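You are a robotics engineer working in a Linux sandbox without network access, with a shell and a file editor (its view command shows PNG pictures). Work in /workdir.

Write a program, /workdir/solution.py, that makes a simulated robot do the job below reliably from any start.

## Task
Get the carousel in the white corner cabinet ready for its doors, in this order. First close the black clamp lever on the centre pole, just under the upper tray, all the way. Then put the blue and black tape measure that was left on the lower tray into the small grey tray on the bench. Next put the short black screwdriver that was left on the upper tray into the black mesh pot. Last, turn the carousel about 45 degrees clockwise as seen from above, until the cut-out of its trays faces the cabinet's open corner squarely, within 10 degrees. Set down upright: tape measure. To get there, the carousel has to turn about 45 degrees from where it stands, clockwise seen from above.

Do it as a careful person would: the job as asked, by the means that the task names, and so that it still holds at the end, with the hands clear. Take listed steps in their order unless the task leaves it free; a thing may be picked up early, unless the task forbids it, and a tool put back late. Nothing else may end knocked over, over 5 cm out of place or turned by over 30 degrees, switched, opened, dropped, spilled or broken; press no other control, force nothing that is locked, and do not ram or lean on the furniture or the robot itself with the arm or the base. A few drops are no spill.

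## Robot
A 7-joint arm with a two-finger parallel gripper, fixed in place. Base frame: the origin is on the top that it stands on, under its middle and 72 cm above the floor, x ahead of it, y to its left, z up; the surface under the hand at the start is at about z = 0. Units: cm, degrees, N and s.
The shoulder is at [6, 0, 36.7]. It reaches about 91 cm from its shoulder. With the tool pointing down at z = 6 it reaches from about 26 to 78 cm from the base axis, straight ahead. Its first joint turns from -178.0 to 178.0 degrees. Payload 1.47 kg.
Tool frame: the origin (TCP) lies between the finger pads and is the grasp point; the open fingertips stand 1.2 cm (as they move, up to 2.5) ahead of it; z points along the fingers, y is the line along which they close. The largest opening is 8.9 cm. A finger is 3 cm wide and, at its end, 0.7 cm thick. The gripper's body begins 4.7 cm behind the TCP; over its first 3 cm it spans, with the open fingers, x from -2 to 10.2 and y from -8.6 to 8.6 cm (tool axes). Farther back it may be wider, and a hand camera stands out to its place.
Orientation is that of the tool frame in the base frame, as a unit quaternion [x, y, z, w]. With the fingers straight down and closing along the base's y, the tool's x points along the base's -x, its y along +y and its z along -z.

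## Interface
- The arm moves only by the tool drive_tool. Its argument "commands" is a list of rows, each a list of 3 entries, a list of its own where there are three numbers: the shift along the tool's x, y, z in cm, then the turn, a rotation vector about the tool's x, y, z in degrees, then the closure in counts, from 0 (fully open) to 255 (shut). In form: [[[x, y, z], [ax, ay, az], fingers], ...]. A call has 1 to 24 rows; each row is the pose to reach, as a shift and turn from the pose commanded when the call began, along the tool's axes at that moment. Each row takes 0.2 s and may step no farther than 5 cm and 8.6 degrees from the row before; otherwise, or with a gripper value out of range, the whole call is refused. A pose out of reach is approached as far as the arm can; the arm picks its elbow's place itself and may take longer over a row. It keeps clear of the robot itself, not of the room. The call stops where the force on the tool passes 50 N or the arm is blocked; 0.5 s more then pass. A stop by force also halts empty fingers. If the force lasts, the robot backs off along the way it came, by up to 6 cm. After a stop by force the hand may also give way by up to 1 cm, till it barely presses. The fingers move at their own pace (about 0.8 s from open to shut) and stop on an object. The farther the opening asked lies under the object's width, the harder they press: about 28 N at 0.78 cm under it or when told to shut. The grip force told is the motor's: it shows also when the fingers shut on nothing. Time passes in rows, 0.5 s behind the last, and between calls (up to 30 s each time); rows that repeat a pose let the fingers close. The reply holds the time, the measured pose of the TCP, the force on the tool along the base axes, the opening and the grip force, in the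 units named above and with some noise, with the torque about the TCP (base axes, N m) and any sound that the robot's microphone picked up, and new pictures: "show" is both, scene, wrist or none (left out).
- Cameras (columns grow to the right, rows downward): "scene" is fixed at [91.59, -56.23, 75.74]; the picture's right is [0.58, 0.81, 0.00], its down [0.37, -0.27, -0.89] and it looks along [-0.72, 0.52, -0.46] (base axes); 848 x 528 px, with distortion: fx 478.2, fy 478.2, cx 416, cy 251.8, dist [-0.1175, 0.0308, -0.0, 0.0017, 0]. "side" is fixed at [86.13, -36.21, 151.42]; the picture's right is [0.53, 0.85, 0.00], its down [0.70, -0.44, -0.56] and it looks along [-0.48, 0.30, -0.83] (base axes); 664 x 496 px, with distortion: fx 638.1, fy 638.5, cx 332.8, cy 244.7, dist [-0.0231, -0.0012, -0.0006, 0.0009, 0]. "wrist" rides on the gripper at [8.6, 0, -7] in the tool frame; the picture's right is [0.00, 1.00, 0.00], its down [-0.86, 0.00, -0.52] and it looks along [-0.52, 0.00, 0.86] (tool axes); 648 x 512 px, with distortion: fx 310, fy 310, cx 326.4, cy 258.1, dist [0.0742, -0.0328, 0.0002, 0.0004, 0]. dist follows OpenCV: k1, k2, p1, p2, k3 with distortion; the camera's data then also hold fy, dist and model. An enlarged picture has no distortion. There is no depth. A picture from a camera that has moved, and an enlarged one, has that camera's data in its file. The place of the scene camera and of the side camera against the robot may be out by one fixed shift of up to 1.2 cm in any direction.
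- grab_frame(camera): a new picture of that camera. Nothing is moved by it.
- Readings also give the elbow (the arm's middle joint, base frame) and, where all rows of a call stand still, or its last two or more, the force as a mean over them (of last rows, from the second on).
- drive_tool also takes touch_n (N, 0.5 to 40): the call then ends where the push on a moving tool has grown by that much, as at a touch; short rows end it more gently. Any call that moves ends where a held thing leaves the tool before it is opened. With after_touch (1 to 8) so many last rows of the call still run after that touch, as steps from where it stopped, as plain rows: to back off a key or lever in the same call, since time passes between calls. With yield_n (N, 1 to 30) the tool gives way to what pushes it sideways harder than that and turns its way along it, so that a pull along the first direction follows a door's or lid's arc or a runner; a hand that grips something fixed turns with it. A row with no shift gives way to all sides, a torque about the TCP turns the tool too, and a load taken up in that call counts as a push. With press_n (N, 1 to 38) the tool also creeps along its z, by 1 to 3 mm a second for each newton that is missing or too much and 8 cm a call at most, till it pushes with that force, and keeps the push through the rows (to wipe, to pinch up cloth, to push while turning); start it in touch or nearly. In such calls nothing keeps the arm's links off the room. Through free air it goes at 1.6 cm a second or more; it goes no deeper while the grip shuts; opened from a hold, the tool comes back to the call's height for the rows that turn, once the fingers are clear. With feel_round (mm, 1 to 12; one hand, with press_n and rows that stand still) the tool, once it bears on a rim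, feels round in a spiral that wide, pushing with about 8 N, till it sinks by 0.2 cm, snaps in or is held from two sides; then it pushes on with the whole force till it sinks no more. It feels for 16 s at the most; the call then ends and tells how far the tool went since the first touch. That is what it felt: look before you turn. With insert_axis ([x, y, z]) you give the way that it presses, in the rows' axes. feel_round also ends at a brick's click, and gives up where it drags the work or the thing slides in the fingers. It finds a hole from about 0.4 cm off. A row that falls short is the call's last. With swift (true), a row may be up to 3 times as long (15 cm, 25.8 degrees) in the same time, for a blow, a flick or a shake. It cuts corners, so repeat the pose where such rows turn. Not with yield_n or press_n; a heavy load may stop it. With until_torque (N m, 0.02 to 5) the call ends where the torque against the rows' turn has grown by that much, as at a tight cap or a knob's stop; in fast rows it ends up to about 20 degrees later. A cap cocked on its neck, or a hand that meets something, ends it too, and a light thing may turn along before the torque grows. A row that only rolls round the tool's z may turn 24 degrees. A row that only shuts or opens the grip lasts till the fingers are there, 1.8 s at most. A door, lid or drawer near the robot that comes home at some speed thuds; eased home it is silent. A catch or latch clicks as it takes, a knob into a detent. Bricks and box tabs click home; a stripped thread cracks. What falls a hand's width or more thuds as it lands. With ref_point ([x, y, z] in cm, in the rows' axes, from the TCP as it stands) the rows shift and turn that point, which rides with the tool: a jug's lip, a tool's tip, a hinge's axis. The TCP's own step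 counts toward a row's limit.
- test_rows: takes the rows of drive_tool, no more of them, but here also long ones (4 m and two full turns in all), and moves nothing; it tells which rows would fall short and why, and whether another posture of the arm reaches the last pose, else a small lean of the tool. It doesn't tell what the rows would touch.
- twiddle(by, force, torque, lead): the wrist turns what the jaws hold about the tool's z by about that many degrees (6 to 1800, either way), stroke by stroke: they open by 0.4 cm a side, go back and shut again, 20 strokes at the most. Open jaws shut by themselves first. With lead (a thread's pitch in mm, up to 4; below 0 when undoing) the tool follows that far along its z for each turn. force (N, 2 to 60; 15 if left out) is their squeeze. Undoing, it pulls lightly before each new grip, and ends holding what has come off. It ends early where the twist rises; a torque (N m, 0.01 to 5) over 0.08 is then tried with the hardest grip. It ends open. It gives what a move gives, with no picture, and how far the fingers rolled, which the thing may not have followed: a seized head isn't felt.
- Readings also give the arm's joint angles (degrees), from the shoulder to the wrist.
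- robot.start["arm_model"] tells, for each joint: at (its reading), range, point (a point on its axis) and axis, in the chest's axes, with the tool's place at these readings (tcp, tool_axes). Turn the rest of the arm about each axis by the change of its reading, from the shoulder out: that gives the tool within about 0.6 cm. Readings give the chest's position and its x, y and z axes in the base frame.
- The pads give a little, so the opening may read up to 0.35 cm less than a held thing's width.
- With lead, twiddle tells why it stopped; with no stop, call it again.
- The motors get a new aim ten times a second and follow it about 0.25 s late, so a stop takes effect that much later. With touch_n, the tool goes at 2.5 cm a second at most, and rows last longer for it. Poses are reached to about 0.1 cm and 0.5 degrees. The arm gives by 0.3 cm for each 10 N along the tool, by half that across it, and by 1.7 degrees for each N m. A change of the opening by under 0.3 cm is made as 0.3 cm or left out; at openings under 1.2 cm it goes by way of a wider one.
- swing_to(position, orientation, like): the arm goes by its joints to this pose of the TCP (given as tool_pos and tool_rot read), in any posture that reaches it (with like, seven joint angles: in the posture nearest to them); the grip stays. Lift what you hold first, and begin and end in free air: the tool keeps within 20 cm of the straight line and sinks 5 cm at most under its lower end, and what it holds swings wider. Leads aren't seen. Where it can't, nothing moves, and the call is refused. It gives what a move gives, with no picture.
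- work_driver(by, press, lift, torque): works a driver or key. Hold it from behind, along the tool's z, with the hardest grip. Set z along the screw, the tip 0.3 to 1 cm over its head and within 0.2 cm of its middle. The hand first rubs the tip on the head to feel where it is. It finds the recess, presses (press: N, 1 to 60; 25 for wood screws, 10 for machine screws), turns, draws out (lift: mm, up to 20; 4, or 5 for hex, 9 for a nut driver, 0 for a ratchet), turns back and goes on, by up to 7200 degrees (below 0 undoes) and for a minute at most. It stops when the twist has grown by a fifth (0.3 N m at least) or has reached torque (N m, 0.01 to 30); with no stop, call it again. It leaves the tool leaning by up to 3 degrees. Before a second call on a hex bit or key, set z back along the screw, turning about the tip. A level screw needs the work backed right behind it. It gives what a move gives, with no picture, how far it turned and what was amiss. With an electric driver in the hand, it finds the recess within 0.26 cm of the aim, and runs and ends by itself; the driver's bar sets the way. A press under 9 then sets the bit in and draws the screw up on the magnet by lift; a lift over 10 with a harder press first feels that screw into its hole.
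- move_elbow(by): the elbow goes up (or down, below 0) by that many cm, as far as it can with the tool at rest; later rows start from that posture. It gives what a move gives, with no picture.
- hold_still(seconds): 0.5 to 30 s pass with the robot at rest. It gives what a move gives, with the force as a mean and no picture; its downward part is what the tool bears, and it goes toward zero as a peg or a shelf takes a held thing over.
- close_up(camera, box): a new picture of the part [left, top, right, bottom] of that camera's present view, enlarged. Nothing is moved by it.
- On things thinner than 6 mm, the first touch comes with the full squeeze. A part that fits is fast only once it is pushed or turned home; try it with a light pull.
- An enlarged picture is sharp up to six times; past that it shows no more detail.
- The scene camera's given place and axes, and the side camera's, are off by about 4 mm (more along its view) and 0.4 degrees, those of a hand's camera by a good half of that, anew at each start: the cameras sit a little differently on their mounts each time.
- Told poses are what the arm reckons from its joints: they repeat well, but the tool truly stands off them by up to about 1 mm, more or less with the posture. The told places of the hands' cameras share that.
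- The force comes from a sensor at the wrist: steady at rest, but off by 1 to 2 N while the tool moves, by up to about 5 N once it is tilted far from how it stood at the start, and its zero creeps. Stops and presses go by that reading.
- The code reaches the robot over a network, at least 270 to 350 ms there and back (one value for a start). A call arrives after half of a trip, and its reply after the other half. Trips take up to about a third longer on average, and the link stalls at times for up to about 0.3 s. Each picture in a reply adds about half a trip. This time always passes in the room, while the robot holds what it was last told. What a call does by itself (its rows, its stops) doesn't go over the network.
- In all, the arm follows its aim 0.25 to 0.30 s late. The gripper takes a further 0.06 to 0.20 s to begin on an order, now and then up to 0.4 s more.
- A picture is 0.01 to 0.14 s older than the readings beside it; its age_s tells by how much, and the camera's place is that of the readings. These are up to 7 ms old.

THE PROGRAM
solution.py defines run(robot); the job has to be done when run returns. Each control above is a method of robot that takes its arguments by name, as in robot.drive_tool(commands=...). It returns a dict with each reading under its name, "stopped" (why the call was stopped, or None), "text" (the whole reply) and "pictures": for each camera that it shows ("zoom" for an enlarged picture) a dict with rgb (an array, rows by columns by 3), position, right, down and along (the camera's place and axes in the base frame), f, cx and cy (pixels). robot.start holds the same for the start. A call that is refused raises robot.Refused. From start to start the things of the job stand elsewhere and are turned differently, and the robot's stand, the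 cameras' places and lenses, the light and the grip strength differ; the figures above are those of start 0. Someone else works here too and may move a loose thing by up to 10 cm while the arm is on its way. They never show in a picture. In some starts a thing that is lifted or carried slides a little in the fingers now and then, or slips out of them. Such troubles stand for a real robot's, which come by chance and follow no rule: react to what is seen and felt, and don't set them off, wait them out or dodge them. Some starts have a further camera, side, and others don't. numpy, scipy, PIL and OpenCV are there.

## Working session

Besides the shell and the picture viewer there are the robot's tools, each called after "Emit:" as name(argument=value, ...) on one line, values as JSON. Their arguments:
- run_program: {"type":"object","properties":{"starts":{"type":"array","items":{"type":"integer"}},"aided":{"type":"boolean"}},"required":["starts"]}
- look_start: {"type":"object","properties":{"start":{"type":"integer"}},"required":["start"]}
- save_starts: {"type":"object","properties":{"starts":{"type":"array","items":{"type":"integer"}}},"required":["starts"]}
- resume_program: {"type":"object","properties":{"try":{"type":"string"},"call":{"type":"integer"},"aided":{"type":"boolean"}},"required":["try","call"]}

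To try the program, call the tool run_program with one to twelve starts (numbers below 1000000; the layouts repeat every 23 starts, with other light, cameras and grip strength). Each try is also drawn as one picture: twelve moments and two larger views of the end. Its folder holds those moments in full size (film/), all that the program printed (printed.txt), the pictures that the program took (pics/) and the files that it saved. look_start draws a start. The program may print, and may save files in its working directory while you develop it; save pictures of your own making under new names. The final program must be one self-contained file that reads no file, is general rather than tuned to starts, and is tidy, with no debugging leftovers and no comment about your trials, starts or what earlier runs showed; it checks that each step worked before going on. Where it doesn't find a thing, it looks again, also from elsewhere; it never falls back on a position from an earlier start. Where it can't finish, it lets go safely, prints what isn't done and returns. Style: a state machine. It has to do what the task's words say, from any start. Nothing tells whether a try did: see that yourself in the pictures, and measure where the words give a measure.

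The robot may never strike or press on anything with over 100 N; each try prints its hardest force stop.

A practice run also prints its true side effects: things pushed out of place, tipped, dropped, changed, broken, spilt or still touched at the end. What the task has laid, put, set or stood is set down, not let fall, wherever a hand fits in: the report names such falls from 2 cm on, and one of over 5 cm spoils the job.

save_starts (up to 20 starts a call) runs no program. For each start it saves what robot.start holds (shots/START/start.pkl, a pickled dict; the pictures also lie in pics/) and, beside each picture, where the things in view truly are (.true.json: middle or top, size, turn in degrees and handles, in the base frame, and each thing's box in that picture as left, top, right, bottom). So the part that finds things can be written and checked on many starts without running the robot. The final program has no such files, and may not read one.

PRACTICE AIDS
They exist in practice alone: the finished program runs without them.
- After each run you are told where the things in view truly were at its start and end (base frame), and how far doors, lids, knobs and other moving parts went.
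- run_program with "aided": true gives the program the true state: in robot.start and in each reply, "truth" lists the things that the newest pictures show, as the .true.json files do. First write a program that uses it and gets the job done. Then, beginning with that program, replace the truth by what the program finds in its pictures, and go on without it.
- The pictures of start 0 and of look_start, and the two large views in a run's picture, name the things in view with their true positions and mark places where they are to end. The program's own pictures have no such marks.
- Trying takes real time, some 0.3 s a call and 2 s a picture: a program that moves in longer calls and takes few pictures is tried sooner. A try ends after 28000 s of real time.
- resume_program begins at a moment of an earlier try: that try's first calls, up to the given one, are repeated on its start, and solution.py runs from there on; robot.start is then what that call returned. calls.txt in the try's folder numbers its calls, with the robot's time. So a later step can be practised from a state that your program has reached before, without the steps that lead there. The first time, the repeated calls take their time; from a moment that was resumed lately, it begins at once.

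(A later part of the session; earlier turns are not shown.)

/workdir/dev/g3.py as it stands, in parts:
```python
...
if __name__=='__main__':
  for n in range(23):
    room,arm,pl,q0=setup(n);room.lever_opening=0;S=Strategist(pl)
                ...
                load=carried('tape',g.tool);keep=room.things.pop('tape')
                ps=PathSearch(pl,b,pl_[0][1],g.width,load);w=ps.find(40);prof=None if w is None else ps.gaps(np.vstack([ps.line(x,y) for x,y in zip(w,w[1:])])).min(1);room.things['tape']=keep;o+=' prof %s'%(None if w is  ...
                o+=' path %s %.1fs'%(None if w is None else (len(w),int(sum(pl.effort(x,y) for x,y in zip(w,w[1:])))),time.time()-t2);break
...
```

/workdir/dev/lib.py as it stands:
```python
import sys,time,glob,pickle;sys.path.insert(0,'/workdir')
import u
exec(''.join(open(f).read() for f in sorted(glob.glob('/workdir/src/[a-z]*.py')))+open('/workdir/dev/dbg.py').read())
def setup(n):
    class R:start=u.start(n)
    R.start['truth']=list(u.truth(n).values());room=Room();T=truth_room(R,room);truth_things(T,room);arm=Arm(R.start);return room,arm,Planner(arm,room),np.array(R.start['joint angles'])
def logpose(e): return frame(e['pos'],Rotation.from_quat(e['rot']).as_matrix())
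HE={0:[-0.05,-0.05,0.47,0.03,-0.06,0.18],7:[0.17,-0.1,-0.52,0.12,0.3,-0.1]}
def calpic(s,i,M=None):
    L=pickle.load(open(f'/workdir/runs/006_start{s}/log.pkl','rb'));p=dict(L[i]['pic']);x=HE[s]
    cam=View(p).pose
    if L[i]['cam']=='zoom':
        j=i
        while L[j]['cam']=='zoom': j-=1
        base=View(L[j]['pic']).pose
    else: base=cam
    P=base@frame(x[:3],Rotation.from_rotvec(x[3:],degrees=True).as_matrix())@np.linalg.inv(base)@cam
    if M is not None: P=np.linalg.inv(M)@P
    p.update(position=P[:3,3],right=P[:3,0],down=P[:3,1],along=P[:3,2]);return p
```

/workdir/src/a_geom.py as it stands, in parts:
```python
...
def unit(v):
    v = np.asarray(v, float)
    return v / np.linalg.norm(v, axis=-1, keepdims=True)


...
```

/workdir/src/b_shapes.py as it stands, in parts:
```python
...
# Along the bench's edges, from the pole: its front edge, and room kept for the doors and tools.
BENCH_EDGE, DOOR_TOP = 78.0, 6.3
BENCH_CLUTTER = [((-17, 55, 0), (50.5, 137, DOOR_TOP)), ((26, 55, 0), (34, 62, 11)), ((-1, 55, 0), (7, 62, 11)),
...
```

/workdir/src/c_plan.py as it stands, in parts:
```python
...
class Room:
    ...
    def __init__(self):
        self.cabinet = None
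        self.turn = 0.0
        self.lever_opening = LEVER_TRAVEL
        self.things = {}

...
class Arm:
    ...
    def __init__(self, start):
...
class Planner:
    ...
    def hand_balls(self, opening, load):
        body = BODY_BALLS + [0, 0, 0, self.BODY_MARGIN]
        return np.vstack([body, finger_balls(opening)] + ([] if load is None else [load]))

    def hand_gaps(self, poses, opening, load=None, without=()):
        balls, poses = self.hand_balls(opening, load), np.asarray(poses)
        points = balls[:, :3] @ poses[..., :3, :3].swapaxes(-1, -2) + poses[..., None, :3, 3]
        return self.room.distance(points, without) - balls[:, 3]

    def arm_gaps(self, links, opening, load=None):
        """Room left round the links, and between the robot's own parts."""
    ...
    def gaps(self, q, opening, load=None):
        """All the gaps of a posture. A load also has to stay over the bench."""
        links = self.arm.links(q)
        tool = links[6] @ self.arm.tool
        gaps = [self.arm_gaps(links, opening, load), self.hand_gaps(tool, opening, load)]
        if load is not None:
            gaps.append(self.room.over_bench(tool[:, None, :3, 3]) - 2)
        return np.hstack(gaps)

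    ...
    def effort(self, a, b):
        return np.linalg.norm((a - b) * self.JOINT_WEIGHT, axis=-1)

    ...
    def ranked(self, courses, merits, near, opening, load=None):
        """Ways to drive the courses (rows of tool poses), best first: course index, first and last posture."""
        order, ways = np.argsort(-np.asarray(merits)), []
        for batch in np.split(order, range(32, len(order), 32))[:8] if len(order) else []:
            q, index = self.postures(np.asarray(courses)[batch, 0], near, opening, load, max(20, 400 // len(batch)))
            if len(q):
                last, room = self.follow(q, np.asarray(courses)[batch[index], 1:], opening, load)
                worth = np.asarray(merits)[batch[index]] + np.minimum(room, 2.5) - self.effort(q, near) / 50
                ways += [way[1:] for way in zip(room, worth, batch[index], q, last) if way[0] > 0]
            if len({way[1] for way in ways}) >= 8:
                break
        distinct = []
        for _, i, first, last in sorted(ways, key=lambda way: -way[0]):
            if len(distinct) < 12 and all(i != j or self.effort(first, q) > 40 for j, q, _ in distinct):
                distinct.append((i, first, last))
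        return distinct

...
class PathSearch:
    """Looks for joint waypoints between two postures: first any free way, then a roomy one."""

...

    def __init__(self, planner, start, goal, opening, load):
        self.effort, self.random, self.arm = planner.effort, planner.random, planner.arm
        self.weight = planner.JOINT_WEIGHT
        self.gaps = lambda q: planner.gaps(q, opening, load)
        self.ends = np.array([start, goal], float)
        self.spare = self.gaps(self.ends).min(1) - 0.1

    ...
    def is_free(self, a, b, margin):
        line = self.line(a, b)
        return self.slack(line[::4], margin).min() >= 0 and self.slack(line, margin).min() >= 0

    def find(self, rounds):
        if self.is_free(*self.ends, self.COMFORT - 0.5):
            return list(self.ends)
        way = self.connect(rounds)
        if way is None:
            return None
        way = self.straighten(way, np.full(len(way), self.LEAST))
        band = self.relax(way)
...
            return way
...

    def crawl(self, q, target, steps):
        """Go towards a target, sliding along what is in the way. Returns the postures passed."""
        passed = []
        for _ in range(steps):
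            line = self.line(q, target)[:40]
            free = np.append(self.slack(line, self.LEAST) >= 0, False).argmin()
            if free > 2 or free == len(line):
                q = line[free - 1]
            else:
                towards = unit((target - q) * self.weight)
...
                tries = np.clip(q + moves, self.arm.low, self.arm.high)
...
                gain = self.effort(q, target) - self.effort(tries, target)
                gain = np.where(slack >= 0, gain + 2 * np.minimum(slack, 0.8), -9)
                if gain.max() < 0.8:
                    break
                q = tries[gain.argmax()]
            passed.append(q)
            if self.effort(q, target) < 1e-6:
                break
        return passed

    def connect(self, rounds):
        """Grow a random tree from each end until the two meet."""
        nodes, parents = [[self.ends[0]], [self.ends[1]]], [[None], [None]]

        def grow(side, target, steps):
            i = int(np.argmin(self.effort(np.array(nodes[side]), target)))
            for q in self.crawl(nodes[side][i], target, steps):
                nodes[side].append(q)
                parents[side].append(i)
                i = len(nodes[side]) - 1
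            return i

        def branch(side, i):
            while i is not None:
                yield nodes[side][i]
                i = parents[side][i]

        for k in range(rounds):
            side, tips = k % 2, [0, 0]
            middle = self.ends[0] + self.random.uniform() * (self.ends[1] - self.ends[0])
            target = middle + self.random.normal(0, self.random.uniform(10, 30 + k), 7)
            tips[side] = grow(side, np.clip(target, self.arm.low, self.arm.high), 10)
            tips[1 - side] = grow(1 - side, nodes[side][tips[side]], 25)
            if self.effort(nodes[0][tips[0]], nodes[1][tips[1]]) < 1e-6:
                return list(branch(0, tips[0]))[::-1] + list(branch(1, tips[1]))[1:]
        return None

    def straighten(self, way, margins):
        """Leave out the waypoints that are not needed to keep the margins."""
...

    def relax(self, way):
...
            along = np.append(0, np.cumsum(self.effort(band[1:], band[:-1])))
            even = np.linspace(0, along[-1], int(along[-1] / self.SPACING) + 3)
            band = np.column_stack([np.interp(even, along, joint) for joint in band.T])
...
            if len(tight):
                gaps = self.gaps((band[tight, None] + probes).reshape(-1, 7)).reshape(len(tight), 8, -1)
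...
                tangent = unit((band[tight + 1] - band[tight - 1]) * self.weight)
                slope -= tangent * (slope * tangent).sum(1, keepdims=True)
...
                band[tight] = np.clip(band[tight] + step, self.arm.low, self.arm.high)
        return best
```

```bash
cd /workdir; python3 - <<'E'
s=open('src/c_plan.py').read()
s=s.replace('''                moves = 3.0 * unit(towards + self.random.normal(0, 0.8, (40, 7))) / self.weight
                tries = np.clip(q + moves, self.arm.low, self.arm.high)
                slack = self.slack(tries, self.LEAST)
''','''                moves = 3.0 * unit(towards + self.random.normal(0, 0.8, (30, 7))) / self.weight
                tries = np.clip(q + moves, self.arm.low, self.arm.high)
                slack = self.slack(np.vstack([tries, (q + tries) / 2]), self.LEAST).reshape(2, -1).min(0)
''')
a=s.index('    def relax(')
s=s[:a]+'''    def relax(self, way):
        """Treat the way as an elastic band that obstacles push away; returns its roomiest free state."""
        probes = np.vstack([np.zeros(7), 0.3 * np.diag(1 / self.weight)])
        band, best, least_cost = np.array(way), None, np.inf
        for _ in range(45):
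            along = np.append(0, np.cumsum(self.effort(band[1:], band[:-1])))
            even = np.linspace(0, along[-1], int(along[-1] / self.SPACING) + 3)
            band = np.column_stack([np.interp(even, along, joint) for joint in band.T])
            room = self.gaps(band).min(1)
            cost = len(band) + (np.maximum(self.COMFORT - room, 0) ** 2).sum()
            if cost < least_cost and self.slack((band[1:] + band[:-1]) / 2, self.LEAST - 0.2).min() >= 0:
                best, least_cost = band.copy(), cost
            tension = np.clip(0.2 * room[1:-1, None] - 0.1, 0.02, 0.5)
            band[1:-1] += tension * (band[2:] + band[:-2] - 2 * band[1:-1])
            tight = 1 + np.nonzero(room[1:-1] < self.COMFORT)[0]
            if len(tight):
                gaps = self.gaps((band[tight, None] + probes).reshape(-1, 7)).reshape(len(tight), 8, -1)
                soft = -0.3 * np.log(np.exp(-gaps / 0.3).sum(-1))
                slope = (soft[:, 1:] - soft[:, :1]) / 0.3
                tangent = unit((band[tight + 1] - band[tight - 1]) * self.weight)
                slope -= tangent * (slope * tangent).sum(1, keepdims=True)
                push = np.clip(0.15 * (self.COMFORT - room[tight, None]), 0, 0.3)
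                step = slope * push / ((slope ** 2).sum(1, keepdims=True) + 0.05) / self.weight
                band[tight] = np.clip(band[tight] + step, self.arm.low, self.arm.high)
        return best


'''
s=s.replace('''        if all(self.is_free(a, b, self.LEAST - 0.2) for a, b in zip(band, band[1:])):
            return self.straighten(band, np.minimum(self.gaps(band).min(1), self.COMFORT) - 0.35)
        return way
''','''        if band is None:
            return way
        return self.straighten(band, np.minimum(0.8 * self.gaps(band).min(1), self.COMFORT - 0.6))
''')
s=s.replace("LEAST, COMFORT, SPACING = 0.5, 3.0, 4.0","LEAST, COMFORT, SPACING = 0.5, 3.0, 3.5")
s=s.replace("self.effort(q, near) / 100","self.effort(q, near) / 50")
open('src/c_plan.py','w').write(s)
E
cd dev; python3 g3.py
```

```text
0 [33.8 -0.4] 12 #0 w3 tw0 flat0 az  37 t52 c+1 r2.5 prof [1.3, 2.4, 5.3, 3.3, 3.1, 2.9] path (5, 110) 1.0s 0.6 1.8
0 [33.8 -0.4] 9 #0 w7 tw0 flat0 az  -7 t45 c-1 r4.1 prof [1.6, 1.9, 2.7, 2.6, 4.8, 4.7] path (5, 156) 1.8s 1.3 3.2
1 [33.5 -1.1] 12 #0 w3 tw0 flat0 az  28 t52 c+1 r2.3 prof [1.3, 3.1, 5.7, 5.9, 5.9, 4.2] path (5, 103) 0.9s 0.6 1.7
1 [33.5 -1.1] 11 #0 w3 tw-12 flat0 az  61 t45 c+1 r3.1 prof [1.7, 1.4, 2.4, 2.3, 4.0, 3.6] path (5, 95) 1.1s 0.8 2.2
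2 [15.2 -3.2] 9 #0 w3 tw0 flat1 az  12 t59 c+1 r3.1 prof [1.5, 1.9, 1.6, 2.5, 2.3, 2.5] path (9, 169) 3.2s 0.6 4.0
2 [15.2 -3.2] 5 #0 w3 tw0 flat1 az  57 t52 c+1 r0.6 prof None path None 4.4s 1.2 5.8
3 [ 31.5 -13.3] 1 #0 w3 tw-24 flat1 az 140 t67 c+1 r1.3 prof [1.5, 2.2, 1.8, 2.0, 2.2, 2.8] path (9, 217) 3.5s 1.2 4.8
3 [ 31.5 -13.3] 12 #0 w3 tw0 flat0 az  29 t45 c+1 r2.3 prof [1.6, 1.2, 2.2, 1.9, 2.7, 2.8] path (7, 103) 1.1s 0.9 2.3
4 [ 23.9 -11.1] 12 #0 w3 tw0 flat1 az  78 t59 c+1 r1.1 prof [1.2, 1.9, 1.4, 1.7, 2.3, 2.3] path (9, 129) 2.0s 1.0 3.2
4 [ 23.9 -11.1] 12 #0 w3 tw0 flat0 az 124 t59 c+1 r2.2 prof [1.6, 2.4, 1.5, 1.8, 1.9, 2.3] path (11, 220) 4.5s 1.0 5.6
5 [ 29.5 -15. ] 12 #0 w3 tw-12 flat0 az  17 t45 c+1 r2.5 prof [1.6, 2.3, 5.9, 5.6, 5.4, 4.7] path (4, 175) 1.2s 1.1 2.5
5 [ 29.5 -15. ] 12 #0 w3 tw0 flat0 az  74 t67 c+1 r4.2 prof [1.6, 1.9, 2.5, 2.0, 2.1, 3.1] path (5, 120) 1.5s 0.6 2.2
6 [23.4 -3.7] 2 #0 w7 tw0 flat0 az  47 t52 c+1 r3.5 prof [1.6, 1.1, 1.5, 1.7, 1.9, 2.0] path (16, 202) 4.1s 1.1 5.4
6 [23.4 -3.7] 12 #0 w3 tw0 flat1 az   2 t52 c+1 r2.6 prof [0.9, 0.9, 1.3, 2.0, 2.0, 3.2] path (15, 111) 2.6s 0.5 3.3
7 [15.7  1.4] 5 #0 w3 tw0 flat1 az -10 t52 c+1 r1.4 prof [0.9, 1.0, 1.8, 0.8, 2.0, 2.2] path (17, 168) 5.7s 0.7 6.6
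7 [15.7  1.4] 0 NO PLACE 0.4 0.4
8 [ 20.7 -11.2] 12 #0 w3 tw0 flat1 az  36 t52 c+1 r2.3 prof [1.5, 2.1, 1.4, 2.5, 5.1, 3.5] path (7, 166) 2.2s 0.6 3.0
8 [ 20.7 -11.2] 9 #0 w3 tw-12 flat1 az  69 t59 c+1 r3.6 prof [1.5, 2.1, 1.8, 1.7, 2.1, 2.3] path (10, 155) 3.3s 1.1 4.6
9 [26.1 -3.1] 12 #0 w3 tw0 flat0 az   0 t52 c+1 r2.8 prof [1.3, 1.4, 2.0, 1.4, 1.8, 2.1] path (9, 79) 1.6s 0.5 2.4
9 [26.1 -3.1] 12 #0 w3 tw0 flat0 az  45 t52 c+1 r3.3 prof [1.5, 1.8, 1.6, 2.7, 3.0, 3.9] path (7, 129) 1.6s 0.6 2.4
10 [21.6 -5.2] 12 #0 w7 tw0 flat1 az  13 t52 c+1 r2.9 prof [1.2, 1.1, 2.0, 2.0, 2.2, 3.0] path (19, 225) 7.1s 1.0 8.3
10 [21.6 -5.2] 4 #0 w3 tw24 flat1 az  -7 t52 c+1 r2.3 prof [1.5, 0.9, 1.2, 1.7, 2.0, 2.1] path (17, 176) 5.5s 0.9 6.6
11 [32.6 -7.4] 5 #0 w3 tw0 flat1 az 135 t59 c+1 r1.4 prof [1.5, 1.9, 1.4, 2.0, 2.0, 2.5] path (10, 178) 3.1s 1.1 4.4
11 [32.6 -7.4] 11 #0 w3 tw12 flat0 az  11 t45 c+1 r4.6 prof [1.7, 1.5, 4.0, 1.6, 2.3, 2.1] path (7, 87) 0.9s 0.6 1.8
12 [13.  -7.1] 3 #0 w3 tw12 flat1 az  99 t52 c+1 r1.9 prof None path None 2.0s 1.0 3.2
12 [13.  -7.1] 4 #0 w7 tw0 flat1 az  42 t52 c+1 r2.5 prof [1.5, 1.9, 1.3, 1.6, 2.0, 2.5] path (19, 219) 6.4s 0.9 7.4
13 [31. -7.] 12 #0 w3 tw-12 flat0 az  66 t52 c+1 r3.1 prof [1.6, 1.4, 1.6, 2.3, 2.2, 3.6] path (11, 149) 3.7s 0.9 4.8
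13 [31. -7.] 5 #0 w7 tw0 flat0 az  32 t45 c+1 r1.4 prof [1.4, 1.2, 1.9, 2.4, 2.4, 2.3] path (7, 117) 2.0s 1.1 3.3
14 [26.09 -6.72] 12 #0 w3 tw-12 flat0 az  59 t59 c+1 r0.7 prof [0.8, 1.9, 3.5, 3.9, 3.8, 3.2] path (4, 136) 1.0s 1.1 2.2
14 [26.09 -6.72] 12 #0 w7 tw0 flat0 az  26 t52 c+1 r2.7 prof [1.5, 2.0, 1.6, 2.5, 2.4, 2.3] path (8, 148) 2.0s 1.0 3.1
15 [29.4  2.4] 12 #0 w3 tw0 flat0 az -18 t45 c+1 r1.7 prof [0.8, 1.7, 2.0, 2.4, 2.3, 2.6] path (9, 102) 1.3s 0.5 2.0
15 [29.4  2.4] 12 #0 w3 tw0 flat0 az  26 t45 c+1 r2.6 prof [1.6, 1.5, 1.9, 2.1, 2.1, 3.2] path (10, 117) 1.8s 0.8 2.8
16 [ 17.  -12.2] 11 #1 w3 tw0 flat0 az  25 t59 c+1 r2.5 prof [1.6, 2.0, 2.1, 2.1, 2.1, 2.4] path (5, 119) 1.6s 0.7 2.4
16 [ 17.  -12.2] 10 #0 w3 tw0 flat0 az  70 t59 c+1 r2.4 prof [1.5, 1.8, 1.9, 2.3, 1.7, 2.4] path (10, 127) 2.2s 0.9 3.2
17 [ 19.6 -10. ] 12 #0 w3 tw0 flat0 az   0 t59 c+1 r4.3 prof [1.6, 1.7, 1.5, 1.7, 2.1, 2.2] path (10, 120) 2.1s 0.7 3.0
17 [ 19.6 -10. ] 12 #0 w3 tw0 flat0 az  44 t67 c+1 r3.0 prof [1.5, 2.0, 2.0, 2.3, 2.0, 3.3] path (5, 128) 1.9s 0.6 2.7
18 [28.43 -3.11] 10 #0 w7 tw0 flat0 az  48 t52 c+1 r3.1 prof [1.5, 1.9, 5.4, 6.6, 9.4, 4.0] path (5, 292) 1.9s 1.1 3.1
18 [28.43 -3.11] 12 #0 w3 tw0 flat0 az   2 t52 c+1 r4.3 prof [1.7, 1.8, 5.1, 2.3, 2.3, 2.9] path (5, 115) 1.1s 0.7 2.0
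19 [31.3 -0.8] 12 #0 w3 tw0 flat0 az  23 t45 c+1 r3.2 prof [0.5, 1.8, 2.5, 1.9, 2.1, 2.7] path (10, 92) 1.0s 0.6 1.8
19 [31.3 -0.8] 6 #0 w3 tw-12 flat0 az  56 t45 c+1 r3.2 prof [1.2, 1.3, 2.5, 2.4, 2.3, 3.7] path (8, 120) 1.8s 1.0 2.9
20 [11.9 -4. ] 4 #0 w3 tw-24 flat1 az  36 t52 c+1 r2.3 prof None path None 3.4s 1.0 4.6
20 [11.9 -4. ] 4 #0 w7 tw0 flat1 az  14 t52 c+1 r3.1 prof None path None 3.4s 1.0 4.6
21 [ 20.2 -10.4] 12 #0 w3 tw0 flat0 az  29 t59 c+1 r2.3 prof [1.6, 2.0, 2.0, 2.4, 2.1, 3.0] path (6, 127) 1.3s 0.6 2.1
21 [ 20.2 -10.4] 11 #0 w3 tw-12 flat1 az  62 t59 c+1 r2.9 prof [1.5, 1.8, 1.8, 2.1, 2.5, 2.4] path (7, 122) 2.1s 0.9 3.2
22 [ 26.5 -15.4] 9 #0 w3 tw-12 flat1 az  89 t52 c+1 r2.2 prof [1.5, 1.3, 2.3, 2.4, 2.3, 3.8] path (9, 143) 2.6s 0.6 3.4
22 [ 26.5 -15.4] 10 #2 w7 tw0 flat1 az  55 t59 c+1 r3.5 prof [1.6, 1.7, 1.7, 1.8, 2.3, 2.6] path (9, 154) 2.1s 1.1 3.5
```

```bash
cd /workdir; python3 - <<'E'
s=open('src/c_plan.py').read()
s=s.replace('''        """All the gaps of a posture. A load also has to stay over the bench."""
        links = self.arm.links(q)
        tool = links[6] @ self.arm.tool
        gaps = [self.arm_gaps(links, opening, load), self.hand_gaps(tool, opening, load)]
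''','''        """All the gaps of a posture on the move: above whatever lies about, and a load over the bench."""
        links = self.arm.links(q)
        tool, balls = links[6] @ self.arm.tool, self.hand_balls(opening, load)
        lowest = (tool[:, 2, :3] @ balls[:, :3].T + tool[:, 2, 3:] - balls[:, 3]).min(1, keepdims=True)
        gaps = [self.arm_gaps(links, opening, load), self.hand_gaps(tool, opening, load), lowest - CLUTTER_TOP]
''')
s=s.replace('"""Looks for joint waypoints between two postures: first any free way, then a roomy one."""','"""Looks for joint waypoints from a posture to any of some goals: first a free way, then a roomy one."""')
s=s.replace("def __init__(self, planner, start, goal, opening, load):","def __init__(self, planner, start, goals, opening, load):")
s=s.replace("self.ends = np.array([start, goal], float)","self.ends = np.array([start, *goals], float)")
s=s.replace('''        if self.is_free(*self.ends, self.COMFORT - 0.5):
            return list(self.ends)
''','''        for goal in self.ends[1:5]:
            if self.is_free(self.ends[0], goal, self.COMFORT - 0.5):
                return [self.ends[0], goal]
''')
s=s.replace('''        """Grow a random tree from each end until the two meet."""
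        nodes, parents = [[self.ends[0]], [self.ends[1]]], [[None], [None]]
''','''        """Grow random trees from the start and from the goals until they meet."""
        nodes = [[self.ends[0]], list(self.ends[1:])]
        parents = [[None] * len(roots) for roots in nodes]
''')
s=s.replace('''            middle = self.ends[0] + self.random.uniform() * (self.ends[1] - self.ends[0])
            target = middle + self.random.normal(0, self.random.uniform(10, 30 + k), 7)
''','''            middle = self.ends[0] + self.random.uniform() * (self.random.choice(self.ends[1:]) - self.ends[0])
            target = middle + self.random.normal(0, self.random.uniform(0, 20 + k), 7)
''')
open('src/c_plan.py','w').write(s)
s=open('src/b_shapes.py').read()
s=s.replace("BENCH_EDGE, DOOR_TOP = 78.0, 6.3","BENCH_EDGE, DOOR_TOP, CLUTTER_TOP = 78.0, 6.3, 6.5")
open('src/b_shapes.py','w').write(s)
s=open('dev/g3.py').read()
s=s.replace("PathSearch(pl,b,pl_[0][1],","PathSearch(pl,b,[x[1] for x in pl_],").replace("g,b,8)","g,b,9)").replace("ps.find(40)","ps.find(60)").replace("for n in range(23):","for n in (2,3,4,6,7,8,10,12,13,17,18,20):")
open('dev/g3.py','w').write(s)
E
cd dev; python3 g3.py
```

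```text
2 [15.2 -3.2] 9 #0 w3 tw0 flat1 az  12 t59 c+1 r3.1 prof [1.6, 1.5, 2.0, 2.1, 2.1, 2.4] path (10, 145) 2.6s 0.5 3.3
2 [15.2 -3.2] 9 #0 w3 tw0 flat1 az  57 t45 c+1 r0.5 prof [0.8, 2.0, 2.0, 3.3, 2.4, 2.4] path (5, 154) 3.3s 1.1 4.6
3 [ 31.5 -13.3] 1 #0 w3 tw-24 flat1 az 140 t67 c+1 r1.3 prof [1.4, 2.5, 1.5, 2.1, 2.1, 2.5] path (10, 229) 4.5s 1.2 5.9
3 [ 31.5 -13.3] 12 #0 w3 tw0 flat0 az  29 t45 c+1 r2.3 prof [1.7, 0.7, 1.2, 2.1, 2.3, 2.6] path (9, 93) 1.7s 0.9 2.8
4 [ 23.9 -11.1] 12 #0 w3 tw0 flat1 az  78 t59 c+1 r1.1 prof [1.2, 1.9, 2.1, 2.2, 2.3, 2.8] path (6, 132) 1.6s 1.0 2.9
4 [ 23.9 -11.1] 12 #0 w3 tw0 flat0 az 124 t59 c+1 r1.5 prof [1.6, 2.3, 1.9, 2.2, 2.1, 2.5] path (8, 192) 4.5s 1.0 5.7
6 [23.4 -3.7] 2 #0 w7 tw0 flat0 az  47 t52 c+1 r3.5 prof [1.6, 2.2, 1.9, 1.6, 2.2, 2.3] path (10, 152) 2.4s 1.1 3.7
6 [23.4 -3.7] 12 #0 w3 tw0 flat0 az   2 t52 c+1 r1.7 prof [1.5, 1.4, 1.5, 2.1, 2.3, 2.3] path (11, 116) 2.7s 0.5 3.4
7 [15.7  1.4] 5 #0 w3 tw0 flat1 az -10 t52 c+1 r1.4 prof [1.0, 2.2, 1.4, 1.7, 1.4, 2.2] path (13, 151) 2.3s 0.7 3.2
7 [15.7  1.4] 0 NO PLACE 0.4 0.4
8 [ 20.7 -11.2] 12 #0 w3 tw0 flat1 az  36 t52 c+1 r2.3 prof [1.5, 1.7, 1.5, 1.5, 2.7, 2.8] path (12, 164) 3.5s 0.7 4.4
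8 [ 20.7 -11.2] 9 #0 w3 tw-12 flat1 az  69 t52 c+1 r1.8 prof [1.5, 2.5, 2.0, 2.4, 2.4, 2.8] path (5, 150) 2.1s 1.0 3.3
10 [21.6 -5.2] 12 #0 w7 tw0 flat1 az  13 t52 c+1 r2.9 prof [1.3, 1.1, 1.7, 2.2, 2.2, 2.1] path (15, 155) 3.5s 1.0 4.6
10 [21.6 -5.2] 3 #0 w3 tw24 flat1 az  -7 t52 c+1 r2.3 prof [1.6, 1.8, 3.0, 2.9, 2.7, 2.8] path (5, 127) 1.8s 1.1 3.1
12 [13.  -7.1] 3 #0 w3 tw12 flat1 az  99 t52 c+1 r1.9 prof [1.5, 2.0, 2.0, 1.7, 1.3, 2.4] path (9, 223) 4.6s 1.1 5.9
12 [13.  -7.1] 3 #1 w7 tw0 flat1 az  42 t45 c+1 r0.6 prof [0.6, 1.3, 1.4, 1.6, 2.3, 2.3] path (13, 170) 9.6s 0.9 10.7
13 [31. -7.] 12 #0 w3 tw-12 flat0 az  66 t52 c+1 r3.1 prof [1.6, 1.7, 3.4, 2.2, 3.3, 2.8] path (5, 136) 1.6s 0.9 2.8
13 [31. -7.] 4 #0 w7 tw0 flat0 az  32 t45 c+1 r1.4 prof [1.2, 1.6, 1.8, 2.4, 2.2, 2.4] path (8, 100) 1.1s 0.9 2.2
17 [ 19.6 -10. ] 12 #0 w3 tw0 flat0 az   0 t59 c+1 r4.3 prof [1.5, 2.2, 1.7, 2.3, 2.0, 2.8] path (6, 126) 1.9s 0.7 2.9
17 [ 19.6 -10. ] 12 #0 w3 tw0 flat1 az  44 t59 c+1 r3.7 prof [0.9, 1.4, 1.5, 1.4, 2.1, 2.4] path (12, 129) 2.8s 0.9 3.8
18 [28.43 -3.11] 10 #0 w7 tw0 flat0 az  48 t52 c+1 r3.1 prof [1.7, 2.0, 4.1, 4.9, 3.9, 2.7] path (6, 224) 2.1s 1.1 3.4
18 [28.43 -3.11] 12 #0 w3 tw12 flat0 az  14 t52 c+1 r3.5 prof [1.6, 1.1, 1.8, 1.6, 2.3, 2.4] path (9, 135) 2.3s 0.6 3.1
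20 [11.9 -4. ] 4 #0 w3 tw-24 flat1 az  36 t52 c+1 r2.3 prof [1.6, 1.6, 2.0, 2.0, 2.4, 2.5] path (11, 160) 2.9s 1.0 4.0
20 [11.9 -4. ] 3 #1 w7 tw0 flat1 az  14 t59 c+1 r2.3 prof [1.6, 2.1, 2.1, 2.2, 2.3, 2.8] path (6, 168) 2.0s 1.0 3.2
```

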